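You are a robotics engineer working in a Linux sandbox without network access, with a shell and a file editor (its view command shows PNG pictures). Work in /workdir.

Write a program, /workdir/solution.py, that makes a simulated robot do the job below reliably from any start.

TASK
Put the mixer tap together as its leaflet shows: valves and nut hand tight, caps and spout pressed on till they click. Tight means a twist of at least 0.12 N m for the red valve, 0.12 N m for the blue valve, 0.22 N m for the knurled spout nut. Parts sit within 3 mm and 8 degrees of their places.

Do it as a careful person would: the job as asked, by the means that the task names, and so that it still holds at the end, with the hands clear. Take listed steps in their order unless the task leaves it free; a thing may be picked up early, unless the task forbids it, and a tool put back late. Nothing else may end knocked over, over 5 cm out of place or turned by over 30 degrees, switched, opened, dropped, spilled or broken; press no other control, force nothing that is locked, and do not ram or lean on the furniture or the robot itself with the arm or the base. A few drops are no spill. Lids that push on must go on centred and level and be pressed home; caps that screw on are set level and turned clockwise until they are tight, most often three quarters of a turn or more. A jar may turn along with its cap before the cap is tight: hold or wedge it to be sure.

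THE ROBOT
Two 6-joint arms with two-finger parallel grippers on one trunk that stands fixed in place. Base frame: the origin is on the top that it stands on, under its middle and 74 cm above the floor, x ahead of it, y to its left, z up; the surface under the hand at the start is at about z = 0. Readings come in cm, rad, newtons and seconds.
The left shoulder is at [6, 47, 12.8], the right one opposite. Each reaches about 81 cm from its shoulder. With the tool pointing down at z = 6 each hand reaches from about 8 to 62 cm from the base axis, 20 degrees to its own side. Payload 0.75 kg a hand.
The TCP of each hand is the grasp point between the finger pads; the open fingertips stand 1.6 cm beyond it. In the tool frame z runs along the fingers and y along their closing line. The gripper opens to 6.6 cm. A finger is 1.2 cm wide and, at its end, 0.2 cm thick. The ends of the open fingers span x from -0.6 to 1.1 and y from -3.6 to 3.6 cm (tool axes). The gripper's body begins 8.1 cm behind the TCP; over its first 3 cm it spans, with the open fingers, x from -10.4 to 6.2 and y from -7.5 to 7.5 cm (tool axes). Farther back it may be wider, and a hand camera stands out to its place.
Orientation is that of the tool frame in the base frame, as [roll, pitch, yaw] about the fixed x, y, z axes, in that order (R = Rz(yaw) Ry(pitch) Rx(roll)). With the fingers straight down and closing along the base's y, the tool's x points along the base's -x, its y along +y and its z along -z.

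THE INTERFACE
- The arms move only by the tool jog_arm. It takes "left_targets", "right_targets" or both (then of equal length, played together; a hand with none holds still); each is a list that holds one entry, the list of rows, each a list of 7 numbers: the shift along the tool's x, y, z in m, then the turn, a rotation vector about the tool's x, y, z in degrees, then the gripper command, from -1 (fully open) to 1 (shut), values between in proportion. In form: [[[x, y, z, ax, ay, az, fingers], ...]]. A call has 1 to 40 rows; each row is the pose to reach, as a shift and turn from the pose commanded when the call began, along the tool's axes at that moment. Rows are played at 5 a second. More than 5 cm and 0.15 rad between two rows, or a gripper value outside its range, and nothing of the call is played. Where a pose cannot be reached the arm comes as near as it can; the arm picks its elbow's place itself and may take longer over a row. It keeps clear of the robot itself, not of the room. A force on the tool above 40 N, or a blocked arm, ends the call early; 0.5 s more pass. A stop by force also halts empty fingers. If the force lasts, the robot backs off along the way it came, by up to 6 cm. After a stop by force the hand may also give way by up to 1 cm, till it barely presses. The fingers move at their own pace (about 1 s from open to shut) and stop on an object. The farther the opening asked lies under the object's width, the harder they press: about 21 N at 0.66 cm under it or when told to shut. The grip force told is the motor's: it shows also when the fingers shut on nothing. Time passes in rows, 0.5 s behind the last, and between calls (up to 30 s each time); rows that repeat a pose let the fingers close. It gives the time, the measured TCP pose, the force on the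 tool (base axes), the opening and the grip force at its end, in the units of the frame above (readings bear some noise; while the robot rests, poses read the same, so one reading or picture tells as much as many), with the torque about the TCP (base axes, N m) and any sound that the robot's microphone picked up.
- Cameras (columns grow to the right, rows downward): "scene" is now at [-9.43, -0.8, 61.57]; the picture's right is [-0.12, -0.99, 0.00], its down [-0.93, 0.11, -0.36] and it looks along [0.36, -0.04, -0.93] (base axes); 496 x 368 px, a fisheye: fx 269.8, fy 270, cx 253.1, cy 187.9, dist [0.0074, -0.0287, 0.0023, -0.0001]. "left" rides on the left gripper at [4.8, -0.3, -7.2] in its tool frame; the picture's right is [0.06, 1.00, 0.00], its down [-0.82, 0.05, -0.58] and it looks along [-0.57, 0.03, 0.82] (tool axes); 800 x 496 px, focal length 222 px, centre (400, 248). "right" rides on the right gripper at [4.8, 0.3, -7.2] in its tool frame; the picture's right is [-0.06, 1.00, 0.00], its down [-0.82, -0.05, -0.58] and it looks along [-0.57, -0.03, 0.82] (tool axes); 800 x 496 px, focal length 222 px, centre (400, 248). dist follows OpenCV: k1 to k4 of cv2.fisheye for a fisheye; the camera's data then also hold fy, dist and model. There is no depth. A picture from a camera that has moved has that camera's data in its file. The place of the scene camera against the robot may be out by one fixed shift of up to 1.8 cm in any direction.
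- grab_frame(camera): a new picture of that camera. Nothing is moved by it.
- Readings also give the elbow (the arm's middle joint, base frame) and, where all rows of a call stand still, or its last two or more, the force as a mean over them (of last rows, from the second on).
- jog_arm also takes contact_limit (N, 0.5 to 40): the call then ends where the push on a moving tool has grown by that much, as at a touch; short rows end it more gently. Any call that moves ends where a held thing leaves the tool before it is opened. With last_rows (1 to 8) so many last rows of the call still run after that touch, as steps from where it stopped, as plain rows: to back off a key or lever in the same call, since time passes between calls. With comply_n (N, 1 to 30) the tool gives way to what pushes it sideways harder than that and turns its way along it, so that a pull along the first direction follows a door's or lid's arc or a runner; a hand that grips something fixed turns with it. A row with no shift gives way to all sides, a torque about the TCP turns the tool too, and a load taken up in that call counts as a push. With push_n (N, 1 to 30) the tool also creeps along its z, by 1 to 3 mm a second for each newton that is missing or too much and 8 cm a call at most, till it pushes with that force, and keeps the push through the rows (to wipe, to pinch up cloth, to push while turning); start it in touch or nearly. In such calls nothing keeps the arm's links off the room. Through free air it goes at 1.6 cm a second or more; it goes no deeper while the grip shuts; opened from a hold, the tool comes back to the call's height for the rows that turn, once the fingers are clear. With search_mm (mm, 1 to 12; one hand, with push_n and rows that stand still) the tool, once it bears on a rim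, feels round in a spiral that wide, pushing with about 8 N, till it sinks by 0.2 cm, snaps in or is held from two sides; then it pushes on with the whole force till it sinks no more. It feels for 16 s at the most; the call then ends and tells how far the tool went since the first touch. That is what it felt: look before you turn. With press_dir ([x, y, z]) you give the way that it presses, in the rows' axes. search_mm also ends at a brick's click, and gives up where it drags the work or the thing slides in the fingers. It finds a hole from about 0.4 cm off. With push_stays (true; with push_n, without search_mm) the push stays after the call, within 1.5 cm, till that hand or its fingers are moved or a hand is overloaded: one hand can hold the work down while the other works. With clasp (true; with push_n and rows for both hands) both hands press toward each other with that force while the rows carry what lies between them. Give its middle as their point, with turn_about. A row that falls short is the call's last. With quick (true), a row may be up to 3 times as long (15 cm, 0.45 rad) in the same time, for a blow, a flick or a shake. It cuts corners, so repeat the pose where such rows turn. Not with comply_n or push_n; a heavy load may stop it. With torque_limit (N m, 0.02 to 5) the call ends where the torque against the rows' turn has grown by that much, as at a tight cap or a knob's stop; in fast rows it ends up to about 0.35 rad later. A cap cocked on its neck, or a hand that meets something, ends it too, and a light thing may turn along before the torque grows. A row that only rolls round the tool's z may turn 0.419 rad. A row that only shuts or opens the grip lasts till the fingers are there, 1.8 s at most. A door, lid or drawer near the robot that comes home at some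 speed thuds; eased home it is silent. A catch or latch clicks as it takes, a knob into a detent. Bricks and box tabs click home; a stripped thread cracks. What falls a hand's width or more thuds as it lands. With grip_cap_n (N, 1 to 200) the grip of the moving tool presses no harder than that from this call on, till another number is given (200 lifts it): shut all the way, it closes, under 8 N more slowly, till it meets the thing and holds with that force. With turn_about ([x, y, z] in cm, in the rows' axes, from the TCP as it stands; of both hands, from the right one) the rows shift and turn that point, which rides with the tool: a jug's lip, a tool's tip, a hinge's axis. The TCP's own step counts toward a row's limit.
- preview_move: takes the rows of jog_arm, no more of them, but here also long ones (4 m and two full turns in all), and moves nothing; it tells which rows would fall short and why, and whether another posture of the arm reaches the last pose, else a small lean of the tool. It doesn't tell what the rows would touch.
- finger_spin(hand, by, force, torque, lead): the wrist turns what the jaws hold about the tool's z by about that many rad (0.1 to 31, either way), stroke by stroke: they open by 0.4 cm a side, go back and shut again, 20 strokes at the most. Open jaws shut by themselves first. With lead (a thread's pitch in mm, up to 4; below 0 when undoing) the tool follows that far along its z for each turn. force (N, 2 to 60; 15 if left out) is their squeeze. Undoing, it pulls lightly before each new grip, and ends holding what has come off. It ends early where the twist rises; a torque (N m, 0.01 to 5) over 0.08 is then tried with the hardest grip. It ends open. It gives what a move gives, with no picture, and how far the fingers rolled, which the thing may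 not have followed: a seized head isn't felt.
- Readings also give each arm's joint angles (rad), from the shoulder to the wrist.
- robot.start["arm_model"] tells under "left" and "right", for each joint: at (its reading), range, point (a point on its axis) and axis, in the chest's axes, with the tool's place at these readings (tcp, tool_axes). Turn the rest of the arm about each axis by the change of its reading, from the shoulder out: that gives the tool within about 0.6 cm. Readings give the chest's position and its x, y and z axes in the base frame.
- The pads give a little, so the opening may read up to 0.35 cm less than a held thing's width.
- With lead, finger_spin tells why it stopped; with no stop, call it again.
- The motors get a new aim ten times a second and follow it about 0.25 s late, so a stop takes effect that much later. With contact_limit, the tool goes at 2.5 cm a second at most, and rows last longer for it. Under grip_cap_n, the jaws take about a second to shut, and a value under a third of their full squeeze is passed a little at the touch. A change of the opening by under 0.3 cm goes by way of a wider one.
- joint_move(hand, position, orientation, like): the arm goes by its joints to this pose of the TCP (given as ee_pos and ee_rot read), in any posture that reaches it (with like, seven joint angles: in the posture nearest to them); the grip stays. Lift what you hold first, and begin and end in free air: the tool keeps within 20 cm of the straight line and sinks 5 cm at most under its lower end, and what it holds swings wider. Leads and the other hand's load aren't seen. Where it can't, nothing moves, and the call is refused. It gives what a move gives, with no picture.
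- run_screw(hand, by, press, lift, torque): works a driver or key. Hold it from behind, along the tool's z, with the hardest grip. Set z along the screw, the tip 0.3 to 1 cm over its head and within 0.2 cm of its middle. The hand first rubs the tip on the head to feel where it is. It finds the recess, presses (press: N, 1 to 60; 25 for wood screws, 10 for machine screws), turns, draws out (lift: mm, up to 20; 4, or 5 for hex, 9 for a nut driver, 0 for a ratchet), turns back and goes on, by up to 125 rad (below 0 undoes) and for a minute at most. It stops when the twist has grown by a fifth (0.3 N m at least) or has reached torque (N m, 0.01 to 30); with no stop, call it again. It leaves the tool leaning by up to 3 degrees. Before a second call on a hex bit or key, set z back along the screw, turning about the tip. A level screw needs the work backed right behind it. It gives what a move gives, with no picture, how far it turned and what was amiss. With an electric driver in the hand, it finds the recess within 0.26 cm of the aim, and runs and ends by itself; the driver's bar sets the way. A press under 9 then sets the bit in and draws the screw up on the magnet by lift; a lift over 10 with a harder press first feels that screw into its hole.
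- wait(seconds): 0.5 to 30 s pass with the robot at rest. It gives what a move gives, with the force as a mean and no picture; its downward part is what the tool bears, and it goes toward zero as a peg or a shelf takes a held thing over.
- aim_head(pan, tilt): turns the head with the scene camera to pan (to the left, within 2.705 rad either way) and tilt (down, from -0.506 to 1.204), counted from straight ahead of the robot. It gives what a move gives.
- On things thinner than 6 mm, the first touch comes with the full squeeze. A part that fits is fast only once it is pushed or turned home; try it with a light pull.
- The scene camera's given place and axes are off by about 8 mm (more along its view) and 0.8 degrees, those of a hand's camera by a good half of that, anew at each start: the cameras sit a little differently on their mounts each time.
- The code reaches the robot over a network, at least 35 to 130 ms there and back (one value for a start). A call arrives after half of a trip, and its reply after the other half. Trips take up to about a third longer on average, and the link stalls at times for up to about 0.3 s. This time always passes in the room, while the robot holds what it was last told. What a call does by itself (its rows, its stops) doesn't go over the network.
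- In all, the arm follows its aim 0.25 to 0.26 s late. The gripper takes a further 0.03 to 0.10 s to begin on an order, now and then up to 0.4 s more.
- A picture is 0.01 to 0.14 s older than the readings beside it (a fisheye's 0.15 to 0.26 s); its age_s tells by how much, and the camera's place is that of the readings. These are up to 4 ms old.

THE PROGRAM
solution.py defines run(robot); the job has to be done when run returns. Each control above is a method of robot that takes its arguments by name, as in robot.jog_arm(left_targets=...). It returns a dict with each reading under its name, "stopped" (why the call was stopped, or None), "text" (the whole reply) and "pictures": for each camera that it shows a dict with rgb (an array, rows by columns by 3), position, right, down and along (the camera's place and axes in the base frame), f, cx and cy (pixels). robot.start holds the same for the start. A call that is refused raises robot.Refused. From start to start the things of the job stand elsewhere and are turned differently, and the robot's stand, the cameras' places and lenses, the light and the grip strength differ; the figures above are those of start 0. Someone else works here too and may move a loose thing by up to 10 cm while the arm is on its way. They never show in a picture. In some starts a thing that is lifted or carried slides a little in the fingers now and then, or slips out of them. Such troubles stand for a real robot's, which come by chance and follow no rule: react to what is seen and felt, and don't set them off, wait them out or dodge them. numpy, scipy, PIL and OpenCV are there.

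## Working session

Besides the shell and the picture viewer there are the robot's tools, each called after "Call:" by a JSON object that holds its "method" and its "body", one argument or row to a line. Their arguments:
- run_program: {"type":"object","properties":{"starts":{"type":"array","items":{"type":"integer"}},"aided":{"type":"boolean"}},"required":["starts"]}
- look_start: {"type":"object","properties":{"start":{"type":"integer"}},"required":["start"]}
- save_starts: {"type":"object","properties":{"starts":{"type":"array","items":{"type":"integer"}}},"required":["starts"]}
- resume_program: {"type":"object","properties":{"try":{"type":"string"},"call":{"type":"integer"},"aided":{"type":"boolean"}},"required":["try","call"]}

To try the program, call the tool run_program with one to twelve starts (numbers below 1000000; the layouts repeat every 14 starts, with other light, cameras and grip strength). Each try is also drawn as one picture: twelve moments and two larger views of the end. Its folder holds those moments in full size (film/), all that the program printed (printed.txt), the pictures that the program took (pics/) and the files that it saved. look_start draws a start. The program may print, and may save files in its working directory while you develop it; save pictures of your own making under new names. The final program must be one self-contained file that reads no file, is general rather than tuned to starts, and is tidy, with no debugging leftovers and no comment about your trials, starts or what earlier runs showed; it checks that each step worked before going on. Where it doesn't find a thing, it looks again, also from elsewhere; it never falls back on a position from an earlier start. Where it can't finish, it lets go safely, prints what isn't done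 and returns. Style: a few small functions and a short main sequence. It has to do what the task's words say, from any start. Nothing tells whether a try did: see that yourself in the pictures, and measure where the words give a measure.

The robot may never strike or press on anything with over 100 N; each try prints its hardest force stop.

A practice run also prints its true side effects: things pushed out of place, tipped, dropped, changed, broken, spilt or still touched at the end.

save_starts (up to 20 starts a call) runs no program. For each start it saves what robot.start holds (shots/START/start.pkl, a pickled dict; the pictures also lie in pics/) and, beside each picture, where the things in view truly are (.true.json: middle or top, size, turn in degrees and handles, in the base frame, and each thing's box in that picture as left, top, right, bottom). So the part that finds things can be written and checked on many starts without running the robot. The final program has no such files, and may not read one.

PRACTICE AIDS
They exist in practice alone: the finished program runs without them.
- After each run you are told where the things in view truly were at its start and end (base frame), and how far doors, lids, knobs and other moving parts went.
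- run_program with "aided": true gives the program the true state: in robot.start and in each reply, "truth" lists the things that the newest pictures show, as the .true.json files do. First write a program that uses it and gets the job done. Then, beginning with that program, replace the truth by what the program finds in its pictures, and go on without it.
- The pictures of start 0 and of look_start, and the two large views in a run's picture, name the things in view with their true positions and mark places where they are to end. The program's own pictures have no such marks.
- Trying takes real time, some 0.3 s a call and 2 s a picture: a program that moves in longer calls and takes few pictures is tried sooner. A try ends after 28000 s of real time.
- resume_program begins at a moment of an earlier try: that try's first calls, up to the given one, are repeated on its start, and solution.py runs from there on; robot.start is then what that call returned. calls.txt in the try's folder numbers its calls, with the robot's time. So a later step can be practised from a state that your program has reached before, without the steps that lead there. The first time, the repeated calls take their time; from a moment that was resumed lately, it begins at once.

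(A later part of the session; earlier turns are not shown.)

```bash
cd /workdir
ls runs | grep 022; for d in runs/022_start*; do echo "== $d"; grep -E 'DROP|FAILED' $d/notes.txt | sed -E 's/\| true.*//' | awk '{printf "%s ", $0; print ""}' | cut -c1-90 | sed -E 's/ DROP [a-z ]+/ /' | tr '\n' ';'; echo; done
```

```text
022_start54
022_start55
022_start56
022_start57
022_start58
022_start59
022_start60
022_start61
022_start62
022_start63
022_start64
022_start65
== runs/022_start54
96 189s plate+0: [-3.36 2.01 12.67]  ;156 274s seat+9: [3.79 6.43 12.70]  ;233 394s limiter+0: [1.91 1.73 13.02]  ;320 518s ring+0: [8.01 20.03 12.12]  ;680 1087s nut+0: [-11.16 -1.17 12.93]  ;772 1264s shroud+9: [-10.02 17.79 20.58]  ;1000 1637s cap-9: [-12.75 -41.11 17.39]  ;1049 1710s spout+0: [4.77 -18.48 27.59]  ;
== runs/022_start55
148 257s seat-9: [-0.30 -7.51 12.57]  ;323 499s valve+9: [-13.18 -20.64 13.81]  ;510 821s nut+0: [-25.14 -19.01 12.63]  ;606 1002s shroud+9: [-3.10 19.91 20.87]  ;711 1219s shroud-9: [-14.62 33.60 9.33]  ;909 1595s handle-9: FAILED the cross handle could not be fitted ;947 1657s spout+0: [5.35 -21.82 27.34]  ;1137 1943s spout+0: FAILED the spout could not be fitted ;
== runs/022_start56
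126 225s seat+9: [1.29 6.74 12.54]  ;510 828s valve-9: [13.77 -10.96 14.34]  ;639 1050s nut+0: [7.46 -28.68 23.01]  ;759 1258s shroud-9: [-3.15 16.53 20.81]  ;926 1532s cap+9: [-32.59 -22.57 17.08]  ;980 1613s cap-9: [-18.38 -20.55 17.11]  ;1028 1680s spout+0: [5.21 -21.11 27.58]  ;1350 2259s spout+0: FAILED the spout could not be fitted ;
== runs/022_start57
228 374s limiter+0: [3.39 -0.02 13.84]  ;399 612s valve+9: [-12.98 1.00 14.54]  ;504 796s valve-9: [4.29 -4.72 14.16]  ;600 958s nut+0: [1.98 -36.73 22.95]  ;901 1434s cap+9: [-5.80 -28.21 16.88]  ;995 1573s spout+0: [5.26 -20.98 27.51]  ;1031 1630s spout+0: FAILED the spout could not be fitted ;
== runs/022_start58
145 246s seat-9: [6.91 -10.65 12.41]  ;216 358s ring+9: [7.61 18.59 11.79]  ;2242 3946s ring-9: FAILED the seal ring could not be fitted ;2739 4826s nut+0: [-23.94 -9.97 12.69]  ;3348 5945s shroud-9: [-4.20 -0.23 20.61]  ;3658 6508s handle+9: [-1.00 18.95 17.63]  ;4370 7741s spout+0: [4.85 -19.59 27.67]  ;
== runs/022_start59
163 278s seat-9: [1.69 -7.64 12.50]  ;218 359s limiter+0: [-12.88 9.94 12.94]  ;295 478s ring+0: [6.18 13.26 11.75]  ;346 552s ring-9: [-6.70 4.07 11.98]  ;555 910s nut+0: [2.07 -18.50 21.01]  ;1866 3883s nut+0: FAILED the spout nut could not be fitted ;2067 4298s handle+9: [-7.87 27.32 17.44]  ;2118 4372s handle-9: [-3.51 18.76 15.92]  ;2188 4482s cap+9: [-8.80 -40.84 19.22]  ;2240 4559s cap-9: [4.91 -6.94 17.17]  ;
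== runs/022_start60
122 225s seat+9: [1.06 7.77 12.78]  ;363 584s valve+9: [6.98 -36.86 25.91]  ;498 833s valve-9: [1.58 -16.58 19.99]  ;614 1037s nut+0: [-11.14 0.07 12.83]  ;898 1523s cap-9: [-13.75 -19.80 16.92]  ;945 1594s spout+0: [5.14 -19.27 27.45]  ;981 1651s spout+0: FAILED the spout could not be fitted ;
== runs/022_start61
566 868s valve-9: [3.39 -4.27 14.41]  ;687 1071s nut+0: [-0.94 -24.65 20.60]  ;1990 4043s nut+0: FAILED the spout nut could not be fitted ;2259 4591s handle-9: [-1.98 30.98 5.04]  ;2357 4758s cap+9: [-7.57 -35.54 17.14]  ;
== runs/022_start62
183 314s limiter+0: [5.46 2.04 12.89]  ;410 666s valve-9: [5.56 -3.09 14.09]  ;612 1016s shroud+9: [-7.08 24.53 20.67]  ;664 1122s shroud-9: [-6.19 20.96 9.39]  ;755 1295s handle+9: [-6.88 12.49 17.71]  ;936 1565s spout+0: [4.68 -19.37 27.87]  ;
== runs/022_start63
157 276s seat-9: [1.95 -7.08 12.59]  ;211 355s limiter+0: [1.28 2.14 12.89]  ;560 944s nut+0: [15.36 -32.38 22.57]  ;661 1130s shroud+9: [-24.33 14.88 21.14]  ;956 1729s shroud-9: FAILED the valve shroud could not be fitted ;968 1750s handle+9: [16.28 33.98 17.51]  ;1064 1900s cap+9: [-1.71 -27.42 19.26]  ;1142 2017s spout+0: [5.43 -17.98 27.31]  ;
== runs/022_start64
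155 258s seat-9: [12.57 11.95 12.82]  ;249 402s ring+9: [7.40 15.85 12.08]  ;378 590s valve+9: [-15.90 -15.95 13.99]  ;1690 3010s valve+9: FAILED the red valve could not be fitted ;2006 3578s nut+0: [-4.65 -43.29 22.72]  ;2510 4478s handle-9: [-16.86 10.88 6.20]  ;3063 5484s spout+0: [4.46 -17.22 27.76]  ;3979 7175s spout+0: FAILED the spout could not be fitted ;
== runs/022_start65
95 190s plate+0: [-0.15 2.53 12.63]  ;537 1146s seat-9: [8.27 4.92 12.54]  ;689 1567s seat-9: FAILED the valve seat could not be fitted ;806 1744s ring-9: [-3.45 14.44 9.36]  ;877 1855s valve+9: [7.28 -29.62 24.11]  ;1989 4006s valve+9: FAILED the red valve could not be fitted ;2119 4254s valve-9: [5.57 -27.13 24.35]  ;2599 5130s spout+0: [5.11 -21.76 27.50]  ;2687 5330s spout+0: FAILED the spout could not be fitted ;
```

```bash
cd /workdir; ls; wc -l src/*.py
```

```text
build.sh
data
dev
pics
runs
shots
solution.py
src
start0
tmp
   71 src/10_geometry.py
  254 src/20_vision.py
  149 src/30_models.py
  194 src/40_arm.py
   83 src/50_calibration.py
  149 src/55_finding.py
  164 src/60_planning.py
  143 src/65_bench.py
  121 src/70_handling.py
  243 src/80_assembly.py
   62 src/90_main.py
 1633 total
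```

```bash
cd /workdir; cat src/10_geometry.py src/20_vision.py src/30_models.py
```

```text
"""Puts the mixer tap together as its leaflet shows. Lengths are in cm, angles in rad."""
import collections
import copy
import itertools

import cv2
import numpy as np
from numpy.linalg import inv, norm
from scipy import ndimage
from scipy.optimize import least_squares
from scipy.spatial import ConvexHull
from scipy.spatial.transform import Rotation


class Trouble(Exception):
    """A step that did not work."""


# ---------------------------------------------------------------- geometry

def frame(place=(0, 0, 0), turn=(0, 0, 0)):
    """The pose of a place and a rotation vector. Like the helpers below, it also takes stacks."""
    place, turn = np.broadcast_arrays(np.asarray(place, float), np.asarray(turn, float))
    pose = np.zeros(place.shape[:-1] + (4, 4))
    pose[..., :3, :3] = Rotation.from_rotvec(turn.reshape(-1, 3).copy()).as_matrix().reshape(place.shape + (3,))
    pose[..., :3, 3] = place
    pose[..., 3, 3] = 1
    return pose


def about(axis, angle):
    return frame(turn=np.multiply.outer(angle, np.eye(3)["xyz".index(axis)]))


def up(height):
    return frame((0, 0, height))


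def twist(vector):
    return frame(vector[..., :3], vector[..., 3:6])


def untwist(pose):
    turn = Rotation.from_matrix(pose[..., :3, :3]).as_rotvec()
    return np.concatenate([pose[..., :3, 3], turn], -1)


def apply(pose, points):
    return np.asarray(points, float) @ np.swapaxes(pose[..., :3, :3], -1, -2) + pose[..., None, :3, 3]


def unit(vector):
    return vector / (norm(vector, axis=-1, keepdims=True) + 1e-12)


def heading(pose):
    return np.arctan2(pose[..., 1, 0], pose[..., 0, 0])


def wrap(angle, period=2 * np.pi):
    return (angle + period / 2) % period - period / 2


def lattice(*axes):
    return np.array(list(itertools.product(*axes)), float)


def pointing(place, yaw=0.0, lean=0.0):
    """A tool pose with the fingers down; a lean turns them towards the heading `yaw`."""
    return frame(place) @ about("z", yaw) @ about("y", np.pi - lean)


# ---------------------------------------------------------------- pictures and edge models

class Picture:
    """A picture, its lens, the camera's pose, and the mask of what the fingers leave free."""

    def __init__(self, data):
        self.image = cv2.GaussianBlur(data["rgb"], (0, 0), 0.6)
        self.focal = np.array([data["f"], data.get("fy", data["f"])])
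        self.centre = np.array([data["cx"], data["cy"]]) - 0.5
        self.fisheye = [*data["dist"][::-1], 1] if "dist" in data else None
        self.pose = np.eye(4)
        self.pose[:3] = np.column_stack([data[key] for key in ("right", "down", "along", "position")])
        self.pose = twist(untwist(self.pose))
        self.free = np.pad(np.ones(np.array(self.image.shape[:2]) - 6, "u1"), 3)

    def lens(self, points):
        if self.fisheye is None:
            return points[..., :2] / np.maximum(points[..., 2:], 0.01) * self.focal + self.centre
        radius = norm(points[..., :2], axis=-1, keepdims=True) + 1e-9
        angle = np.arctan2(radius, points[..., 2:])
        bent = np.where(angle < 1.3, angle * np.polyval(self.fisheye, angle ** 2), 9)
        return points[..., :2] / radius * bent * self.focal + self.centre

    def project(self, points):
        return self.lens((points - self.pose[:3, 3]) @ self.pose[:3, :3])

    def rays(self, pixels):
        flat = (pixels - self.centre) / self.focal
        if self.fisheye is not None:
            angle = radius = norm(flat, axis=-1, keepdims=True) + 1e-9
            for _ in range(5):
                angle = radius / np.polyval(self.fisheye, angle ** 2)
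            flat = flat / radius * np.tan(np.minimum(angle, 1.5))
        return unit(np.concatenate([flat, np.ones_like(flat[..., :1])], -1)) @ self.pose[:3, :3].T

    def hide(self, solids, pose, margin=4):
        for solid in solids:
            outline = cv2.convexHull(np.clip(self.project(apply(pose, solid.points)), -3e3, 3e3).round().astype("i4"))
            cv2.fillConvexPoly(self.free, outline, 0)
            cv2.polylines(self.free, [outline], True, 0, 2 * margin)


def sample(image, pixels):
    """The image's values at pixel positions of any shape; zero outside."""
    flat = np.clip(pixels, -9, 9999).astype("f4").reshape(-1, 2)
    padded = np.pad(flat, ((0, -len(flat) % 512), (0, 0))).reshape(-1, 512, 2)
    values = cv2.remap(image, padded, None, cv2.INTER_LINEAR)
    return values.reshape(-1, *image.shape[2:])[:len(flat)].reshape(pixels.shape[:-1] + image.shape[2:])


COLOURS = dict(wood=(190, 140, 80), brass=(190, 150, 50), red=(190, 40, 35), blue=(45, 85, 175),
               green=(50, 150, 60), white=(215, 215, 210), table=(150, 155, 158),
               black=None, bore=None, chrome=None, rim=None)
MATERIALS = list(COLOURS)


def contrast(inner, outer):
    """The change of colour across an edge between two materials; NaN where it may be any."""
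    pair = {inner, outer}
    if inner == outer:
        return np.zeros(3)
    if pair & {"black", "bore"}:
        return np.full(3, -1 / 3 if inner in ("black", "bore") else 1 / 3)
    if pair & {"chrome", "rim"} or pair in ({"wood", "brass"}, {"white", "table"}):
        return np.full(3, np.nan)
    first, second = np.array(COLOURS[inner], float), np.array(COLOURS[outer], float)
    change, mean = first / first.sum() - second / second.sum(), unit(first + second)
    return 1.2 * unit(change - mean * (change @ mean))


CONTRASTS = np.array([[contrast(inner, outer) for outer in MATERIALS] for inner in MATERIALS])


class Solid:
    """A convex piece of one material."""

    def __init__(self, material, points):
        self.material = MATERIALS.index(material)
        self.points = np.asarray(points, float)
        planes = ConvexHull(self.points).equations
        self.planes = planes[np.unique(planes.round(5), axis=0, return_index=True)[1]]
        self.middle = self.points.mean(0)
        self.radius = norm(self.points - self.middle, axis=1).max()

    def moved(self, pose):
        solid = copy.copy(self)
        solid.points, solid.planes, solid.middle = apply(pose, self.points), self.planes @ inv(pose), apply(pose, [self.middle])[0]
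        return solid


def circle(radius, z=0.0, sides=32, y=0.0):
    angles = np.arange(sides) * 2 * np.pi / sides
    return np.column_stack([radius * np.cos(angles), y + radius * np.sin(angles), np.full(sides, z)])


def lathe(material, *profile, **options):
    return Solid(material, np.vstack([circle(radius, z, **options) for radius, z in profile]))


def cylinder(material, radius, bottom, top, **options):
    return lathe(material, (radius, bottom), (radius, top), **options)


def disc(material, radius, z, **options):
    return cylinder(material, radius, z, z + 0.01, **options)


def box(material, xs, ys, zs):
    return Solid(material, lattice(xs, ys, zs))


def first_hits(solids, eye, rays):
    """For each ray the index of the first solid that it meets, or -1."""
    depth, which = np.full(len(rays), np.inf), np.full(len(rays), -1)
    for index, solid in enumerate(solids):
        offset = solid.middle - eye
        near = np.flatnonzero(offset @ offset - (rays @ offset) ** 2 < solid.radius ** 2)
        slope = rays[near] @ solid.planes[:, :3].T + 1e-12
        reach = -(solid.planes[:, :3] @ eye + solid.planes[:, 3]) / slope
        enter, leave = np.where(slope < 0, reach, 0).max(1), np.where(slope > 0, reach, np.inf).min(1)
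        hit = (enter < leave) & (enter < depth[near])
        depth[near[hit]], which[near[hit]] = enter[hit], index
    return which


def silhouette(solid, eye, step):
    """Points on the solid's outline as seen from the eye, `step` rad apart, and their tangents."""
    offsets = solid.points - eye
    ahead = -solid.planes[np.argmax(solid.planes[:, :3] @ eye + solid.planes[:, 3]), :3]
    across = unit(np.cross(ahead, (0.3, 0.5, 0.81)))
    flat = offsets @ np.column_stack([across, np.cross(ahead, across)]) / np.maximum(offsets @ ahead, 1e-3)[:, None]
    corners = solid.points[cv2.convexHull(flat.astype("f4"), returnPoints=False)[:, 0]]
    sides = np.roll(corners, -1, 0) - corners
    along = np.r_[0, np.cumsum(norm(np.cross(sides, unit(corners - eye)), axis=1) / norm(corners + sides / 2 - eye, axis=1))]
    share, side = np.modf(np.interp(np.arange(step / 2, along[-1], step), along, np.arange(len(along))))
    side = side.astype(int)
    return corners[side] + sides[side] * share[:, None], unit(sides[side])


def visible_edges(picture, solids, pose, gap, others=(), ground="table"):
    """Points on the model's edges that the picture shows, their normals in it and their contrasts."""
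    eye = (inv(pose) @ picture.pose)[:3, 3]
    outlines = [silhouette(solid, eye, gap / picture.focal[0]) for solid in solids]
    owner = np.repeat(np.arange(len(solids)), [len(points) for points, _ in outlines])
    points, tangents = map(np.vstack, zip(*outlines))
    pixels = picture.project(apply(pose, points))
    normals = unit(picture.project(apply(pose, points + 0.01 * tangents)) - pixels)[:, ::-1] * (1, -1)
    rays = picture.rays(np.vstack([pixels - 0.5 * normals, pixels + 1.2 * normals])) @ pose[:3, :3]
    inner, outer = first_hits([*solids, *others], eye, rays).reshape(2, -1)
    materials = np.array([solid.material for solid in (*solids, *others)] + [MATERIALS.index(ground)])
    contrasts = CONTRASTS[materials[inner], materials[outer]]
    seen = (inner == owner) & (contrasts != 0).any(1) & (sample(picture.free, pixels) > 0)
    return points[seen], normals[seen], contrasts[seen]


def edge_strength(picture, pixels, normals, contrasts, reach):
    """How clear an edge there is at each pixel step along each normal."""
    line = pixels[:, None] + np.arange(-reach - 1, reach + 2)[:, None] * normals[:, None]
    aside = normals[:, None, ::-1] * (1, -1)
    colours = sample(picture.image, np.stack([line - aside, line, line + aside])).mean(0)
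    change = (colours[:, :-2] - colours[:, 2:]) / (colours[:, 1:-1].mean(2, keepdims=True) / 2 + 60)
    signed = np.einsum("nkc,nc->nk", change, contrasts)
    strength = np.where(np.isnan(signed), norm(change, axis=2) / 2, np.maximum(signed, 0))
    return strength * sample(picture.free, line[:, 1:-1])


def nearest_edges(picture, pixels, normals, contrasts, reach):
    """The distance along each normal to the likeliest edge in the picture, and its weight."""
    strength = edge_strength(picture, pixels, normals, contrasts, reach + 1)
    before, here, after = strength[:, :-2], strength[:, 1:-1], strength[:, 2:]
    steps = np.arange(-reach, reach + 1)
    weights = np.where((here > before) & (here >= after) & (here > 0.03), here / (here + 0.15), 0)
    best = np.arange(len(pixels)), (weights * np.exp(-(steps / reach) ** 2)).argmax(1)
    fraction = 0.5 * (before - after)[best] / ((before - 2 * here + after)[best] - 1e-9)
    return steps[best[1]] + np.clip(fraction, -0.5, 0.5), weights[best]


class Fit:
    """A model's pose, refined until its edges lie on those of the pictures.

    `spread` tells how far off the guess may be, as shifts along and turns about the pivot's axes.
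    """

    def __init__(self, pictures, solids, guess, spread, reaches=(8, 5, 3, 2, 2), gap=3.0, pivot=None, **scene):
        pivot = guess if pivot is None else pivot
        prior, change, local = np.diag(1 / np.maximum(spread, 1e-5) ** 2), np.zeros(6), inv(pivot) @ guess
        self.pose, self.quality, self.count, self.information = guess, 0.0, 0, np.zeros((6, 6))
        for reach in reaches:
            nearby = pivot @ twist(change + np.vstack([np.zeros(6), 1e-4 * np.eye(6)])) @ local
            rows = np.vstack([self.compare(picture, solids, nearby, reach, gap, scene) for picture in pictures])
            if len(rows) < 8:
                self.quality = 0.0
                return
            slopes, distances, weights = rows[:, :6], rows[:, 6], rows[:, 7]
            step = np.zeros(6)
            for share in (1.0, 0.6, 0.4, 0.3):
                misses = (distances - slopes @ step) / max(share * reach, 0.7)
                trust = weights / (1 + misses ** 2) ** 2 / (2 + 0.04 * reach ** 2)
                self.information = slopes.T @ (slopes * trust[:, None])
                step = np.linalg.solve(self.information + prior, slopes.T @ (trust * distances) - prior @ change)
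            change = change + step
            self.pose, self.count = pivot @ twist(change) @ local, len(rows)
            self.quality = np.mean(weights * np.exp(-0.5 * (distances - slopes @ step) ** 2))

    @staticmethod
    def compare(picture, solids, nearby, reach, gap, scene):
        points, normals, contrasts = visible_edges(picture, solids, nearby[0], gap, **scene)
        if not len(points):
            return np.zeros((0, 8))
        pixels = picture.project(apply(nearby, points))
        slopes = ((pixels[1:] - pixels[0]) * normals).sum(2).T / 1e-4
        return np.column_stack([slopes, *nearest_edges(picture, pixels[0], normals, contrasts, reach)])


def scan(picture, solids, guess, shifts, span=1.5, **scene):
    """For each shift of the guess, how well the model's edges lie on the picture's, and what share of them is in view."""
    size = max(norm(solid.middle[:2]) + solid.radius for solid in solids) * picture.focal[0] / norm((guess - picture.pose)[:3, 3])
    points, normals, contrasts = visible_edges(picture, solids, guess, max(size / 5, 2), **scene)
    if len(points) < 6:
        return np.zeros((2, len(shifts)))
    pixels = picture.project(apply(guess, points) + shifts[:, None])
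    steps = span * np.array([-normals, normals, normals[:, ::-1] * (1, -1), normals[:, ::-1] * (-1, 1)])
    inner, outer, ahead, behind = sample(picture.image, pixels + steps[:, None]).astype("f4")
    scale = (inner + outer).sum(2) / 12 + 60
    signed = np.einsum("snc,nc->sn", inner - outer, contrasts.astype("f4"))
    strength = np.where(np.isnan(signed), (norm(inner - outer, axis=2) - norm(ahead - behind, axis=2)) / 2, signed).clip(0) / scale
    free = sample(picture.free, pixels)
    return (free * strength / (strength + 0.15)).sum(1) / (free.sum(1) + 3), free.mean(1)


def colour_masks(picture):
    logs = np.log(picture.image.astype("f4") + 12)
    red_green, green_blue = logs[..., 0] - logs[..., 1], logs[..., 1] - logs[..., 2]
    red = (red_green > 0.75) & (green_blue < 0.4)
    blue = (red_green + green_blue < -0.6) & (green_blue < -0.25)
    wood = (red_green + green_blue > 0.4) & (red_green > 0) & ~red
    dark = picture.image.max(2) < 90
    return dict(red=red, blue=blue, wood=wood, table=~(red | blue | wood), dark=dark, light=~dark)


def colour_search(picture, probes, guess, spread, pivot, seed=0):
    """The pose near the guess that puts most of the probe points on their colours."""
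    masks, random, best = colour_masks(picture), np.random.default_rng(seed), np.zeros(6)
    for blur, share in ((10, 1), (6, 0.5), (4, 0.25), (2, 0.12), (1.5, 0.06)):
        changes = np.vstack([best, best + random.normal(size=(1500, 6)) * spread * share])
        poses = pivot @ twist(changes) @ inv(pivot) @ guess
        scores = -0.3 * ((changes / np.maximum(spread, 1e-9)) ** 2).sum(1)
        for colour, points, weight in probes:
            mask = cv2.GaussianBlur(((masks[colour] - 0.3) * picture.free).astype("f4"), (0, 0), blur)
            scores += weight * sample(mask, picture.project(apply(poses, points))).sum(1)
        best = changes[scores.argmax()]
    return pivot @ twist(best) @ inv(pivot) @ guess


# ---------------------------------------------------------------- the shapes of things

PORT_SPACING, BOARD_TOP, BAR_TOP, SHOULDER, LIP = 9.0, 2.52, 3.45, 6.0, 6.4
LEFT, MIDDLE, RIGHT = PORT_SPACING, 0.0, -PORT_SPACING
PLATE_TOP, STEM_TOP = 3.8, 11.7
TIP_MIDDLE, TIP_END, PAD = 0.33, 1.6, np.array([0.27, 0, 1.1])


def tube(material, radius, bend, angles, pose):
    """A tube bent round the y axis of the pose."""
    sections = apply(pose @ about("y", angles) @ frame((-bend, 0, 0)), circle(radius, sides=12))
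    return [Solid(material, np.vstack(pair)) for pair in zip(sections, sections[1:])]


def port(y):
    return [cylinder("brass", 1.69, BAR_TOP, SHOULDER, y=y), disc("rim", 1.69, SHOULDER, y=y),
            cylinder("brass", 1.18, SHOULDER, LIP, y=y), disc("bore", 0.95, LIP, y=y)]


def valve(colour):
    return [cylinder(colour, 0.83, 0, 0.35), cylinder("brass", 0.85, 0.35, 1.48), cylinder("brass", 1.52, 1.48, 1.8),
            cylinder(colour, 1.35, 1.8, 3.14, sides=6), lathe("brass", (0.37, 3.14), (0.37, 6.44), (0.25, 6.6), sides=16)]


def bush(colour):
    return [cylinder(colour, 0.85, 0, 1.4), disc("bore", 0.4, 1.4), disc("bore", 0.4, -0.01)]


def cap(colour):
    return [lathe(colour, (1.03, 0), (1.03, 1.0), (0.25, 1.25)), disc("bore", 0.5, -0.01)]


def spokes():
    pieces = cylinder("chrome", 0.38, 1, 2.16, sides=12), cylinder("chrome", 0.5, 2.16, 2.9, sides=12)
    return [piece.moved(up(1.08) @ about("z", quarter * np.pi / 2) @ about("y", np.pi / 2))
            for quarter in range(4) for piece in pieces]


def fingers(width, length=3.1):
    """The two fingers in the tool's frame, from their tips back to that length."""
    tip = np.array([(0.49, 0, 0), (-0.49, 0, 0), (0.49, 0.15, 0), (-0.49, 0.15, 0)])
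    slopes = np.array([(0.81, 0.34, -3.1), (-1.17, 0.34, -3.1), (0.6, 1.41, -3.1), (-1.17, 1.41, -3.1)]) / 3.1
    points = np.vstack([tip, tip + slopes * length]) + (TIP_MIDDLE, width / 2, TIP_END)
    return [Solid("black", points * (1, side, 1)) for side in (-1, 1)]


def knuckles(width):
    points = lattice((-2, 2.5), (1.6, 3.5), (-3.5, -5.5)) + (0, width / 2, 0)
    return [Solid("black", points * (1, side, 1)) for side in (-1, 1)]


def hand_balls(width):
    """Balls (x, y, z, radius) that fill the hand, in the tool's frame."""
    rise = np.array([0.15, 0.6, 1.2, 2, 3, 4.4, 6.2])
    radius = 0.1 + 0.24 * rise
    rows = [np.column_stack([x, side * (width / 2 + radius), TIP_END - rise, radius])
            for side in (-1, 1) for x in (radius - 0.16 - 0.38 * rise, 0.82 + 0.19 * rise - radius)]
    rail = [(0, y, -10, 2.2) for y in (-5.6, -3, 3, 5.6)]
    housing = [(x, 0, -11, 3) for x in (-7.8, -4, 0, 3.4)]
    return np.vstack([*rows, *rail, *housing, (-9, 0, -9.5, 1.4), (4.8, 0, -8.2, 1.6), (0, 0, -15.5, 4.5), (0, 0, -20, 4.5)])


ALL_ROUND = np.radians(np.arange(0, 360, 15))


class Kind:
    """A sort of part, with its foot at the origin.

    It is held `grip` above its foot, where it is `width` wide, from one of the `headings`. On the tap it passes
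    over its place with its foot above `clear`, meets it at `entry`, is in it below `inside` and ends at `seat`.
    A `keyed` part has to end in line with the jig. After a fall it may lie at one of the `tilts`, in degrees.
    A fit of its edges is believed from the quality `sure` on.
    """

    def __init__(self, name, solids, grip=0, width=0, entry=0, inside=0, seat=0, clear=0,
                 headings=ALL_ROUND, keyed=False, tilts=(), sure=0.33):
        self.name, self.solids, self.grip, self.width, self.sure = name, solids, grip, width, sure
        self.entry, self.inside, self.seat, self.clear = entry, inside, seat, max(clear, entry)
        self.headings, self.keyed, self.round, self.tilts = np.array(headings), keyed, headings is ALL_ROUND, tilts
        self.points = np.vstack([solid.points for solid in solids])
        self.radius, self.height = norm(self.points[:, :2], axis=1).max(), self.points[:, 2].max()
        ends = zip(self.points.min(0), self.points.max(0))
        self.balls = lattice(*(np.linspace(low, high, int((high - low) / 2.5) + 2) for low, high in ends), [0.3])
        self.opening, self.waist = width + (1.8 if self.height > 1 else 1.25), min(grip, self.height / 2)
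        self.colour = dict(brass="wood", white="chrome").get(MATERIALS[solids[0].material], MATERIALS[solids[0].material])

    def resting(self, tilt):
        """Its pose where it rests on the origin at that tilt."""
        turn = about("x", np.radians(tilt))
        points = apply(turn, self.points)
        return frame(-np.r_[(points.min(0) + points.max(0))[:2] / 2, points[:, 2].min()]) @ turn

    def reversed(self, pose):
        """Its pose in the same room, end for end."""
        half_turn = about("z" if abs(pose[2, 2]) < 0.7 else "x", np.pi)
        middle = frame(apply(pose, [(0, 0, self.height / 2)])[0])
        return middle @ half_turn @ inv(middle) @ pose


JIG = [box("wood", (-4.99, 4.82), (-14.35, 14.35), (0.08, BOARD_TOP)),
       box("red", (-4.6, -3.34), (6.6, 11.38), (BOARD_TOP, BOARD_TOP + 0.02)),
       box("blue", (-4.6, -3.34), (-11.38, -6.6), (BOARD_TOP, BOARD_TOP + 0.02)),
       box("brass", (-1.79, 1.79), (-11.42, 11.42), (BOARD_TOP, BAR_TOP)),
       *port(LEFT), *port(MIDDLE), *port(RIGHT)]
RACK = Kind("ring rack", [box("wood", (-2.2, 2.2), (-9, 9), (0, 0.35)), box("wood", (-0.6, 0.6), (-9, 9), (0, 1.5))], 1)
STAND = Kind("spout stand", [box("wood", (-19.35, 3.25), (-2.4, 2.4), (0, 2.9)), box("wood", (3.25, 11.5), (-2.4, 2.4), (0, 0.3)),
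                             box("wood", (8.7, 10.7), (-1, 1), (0, 10.2)),
                             *[disc("bore", 1, 2.9).moved(frame((x, 0, 0))) for x in (-9.45, -16.45)]], 2)
LEAFLET = Kind("leaflet", [Solid("white", [(x, y, z) for x, z in ((0, 0), (13.4, 26.5), (19.3, 0)) for y in (-21, 21)])])

PLATE = Kind("cover plate", [box("chrome", (-2.6, 2.6), (-12.25, 12.25), (0, 1.29)),
                             box("rim", (-2.6, 2.6), (-12.25, 12.25), (1.29, 1.3)),
                             *[disc("chrome", 1.8, 1.3, y=y) for y in (LEFT, MIDDLE, RIGHT)]],
             0.85, 5.2, 4.9, 2.95, BOARD_TOP, clear=LIP, headings=(-np.pi / 2, np.pi / 2), keyed=True)
SEAT = Kind("valve seat", bush("white"), 1.35, 1.7, LIP, 6.28, 3.6, tilts=[90], sure=0.36)
LIMITER = Kind("flow limiter", bush("green"), 1.35, 1.7, LIP, 6.28, 3.6, tilts=[90])
BUSHES = SEAT, LIMITER
RING = Kind("seal ring", tube("black", 0.2, 1.52, np.linspace(0, 2 * np.pi, 17), up(0.2) @ about("x", np.pi / 2)),
            0.5, 3.4, LIP, 6.22, 6.05)
RED_VALVE, BLUE_VALVE = (Kind(f"{colour} valve", valve(colour), 2.65, 2.4, LIP, 5.95, 5.1,
                              headings=np.arange(6) * np.pi / 3, tilts=[104]) for colour in ("red", "blue"))
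NUT = Kind("spout nut", [lathe("brass", (2.08, 0), (2.18, 0.15), (2.18, 2.87)), lathe("rim", (2.18, 2.87), (1.73, 3.2)),
                         disc("bore", 0.94, 3.2), disc("rim", 1.8, -0.01)], 1.5, 4.4, LIP, 5.1, 4.15, tilts=[90, 180])
SHROUD = Kind("valve shroud", [lathe("chrome", (2.24, 0), (1.98, 4.74)), lathe("rim", (1.98, 4.74), (1.4, 5)),
                               disc("chrome", 0.47, 5), disc("rim", 1.95, -0.01)],
              4.2, 4.0, 6.85, 4.3, PLATE_TOP, clear=STEM_TOP, tilts=[91, 180], sure=0.27)
HANDLE = Kind("cross handle", [cylinder("chrome", 1.09, 0, 1.99), disc("rim", 1.09, 1.99), disc("chrome", 0.5, 2), *spokes()],
              1.0, 2.5, STEM_TOP, 9.15, 8.8, headings=(np.arange(4) + 0.5) * np.pi / 2, keyed=True, sure=0.24)
RED_CAP, BLUE_CAP = (Kind(f"{colour} index cap", cap(colour), 0.7, 2.15, 11.65, 11.47, 10.9, tilts=[90, 180])
                     for colour in ("red", "blue"))
SPOUT = Kind("spout", [cylinder("chrome", 0.85, 0, 2.3), cylinder("rim", 1.35, 2.3, 2.6), cylinder("chrome", 0.94, 2.6, 11.2),
                       *tube("chrome", 0.94, 4.85, np.linspace(0, np.pi, 9), frame((4.85, 0, 11.2))),
                       cylinder("chrome", 0.94, 9.6, 11.2).moved(frame((9.7, 0, 0)))],
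             11.0, 1.9, 7.4, 5.9, 5.1, headings=[0], keyed=True, tilts=[90, -90], sure=0.23)


class Part:
    """A thing on the bench. One that has strayed from where it was first may rest either way up."""

    def __init__(self, kind, pose, strayed=False):
        self.kind, self.fitted, self.strayed, self.turned = kind, False, strayed, 0.0
        self.put(pose)

    def put(self, pose):
        self.pose, self.solids = pose, [solid.moved(pose) for solid in self.kind.solids]
        self.upright = pose[2, 2] > 0.97
        self.hulls = [Solid("black", np.vstack([solid.points, solid.points * (1, 1, 0) - (0, 0, 1)])) for solid in self.solids]
```

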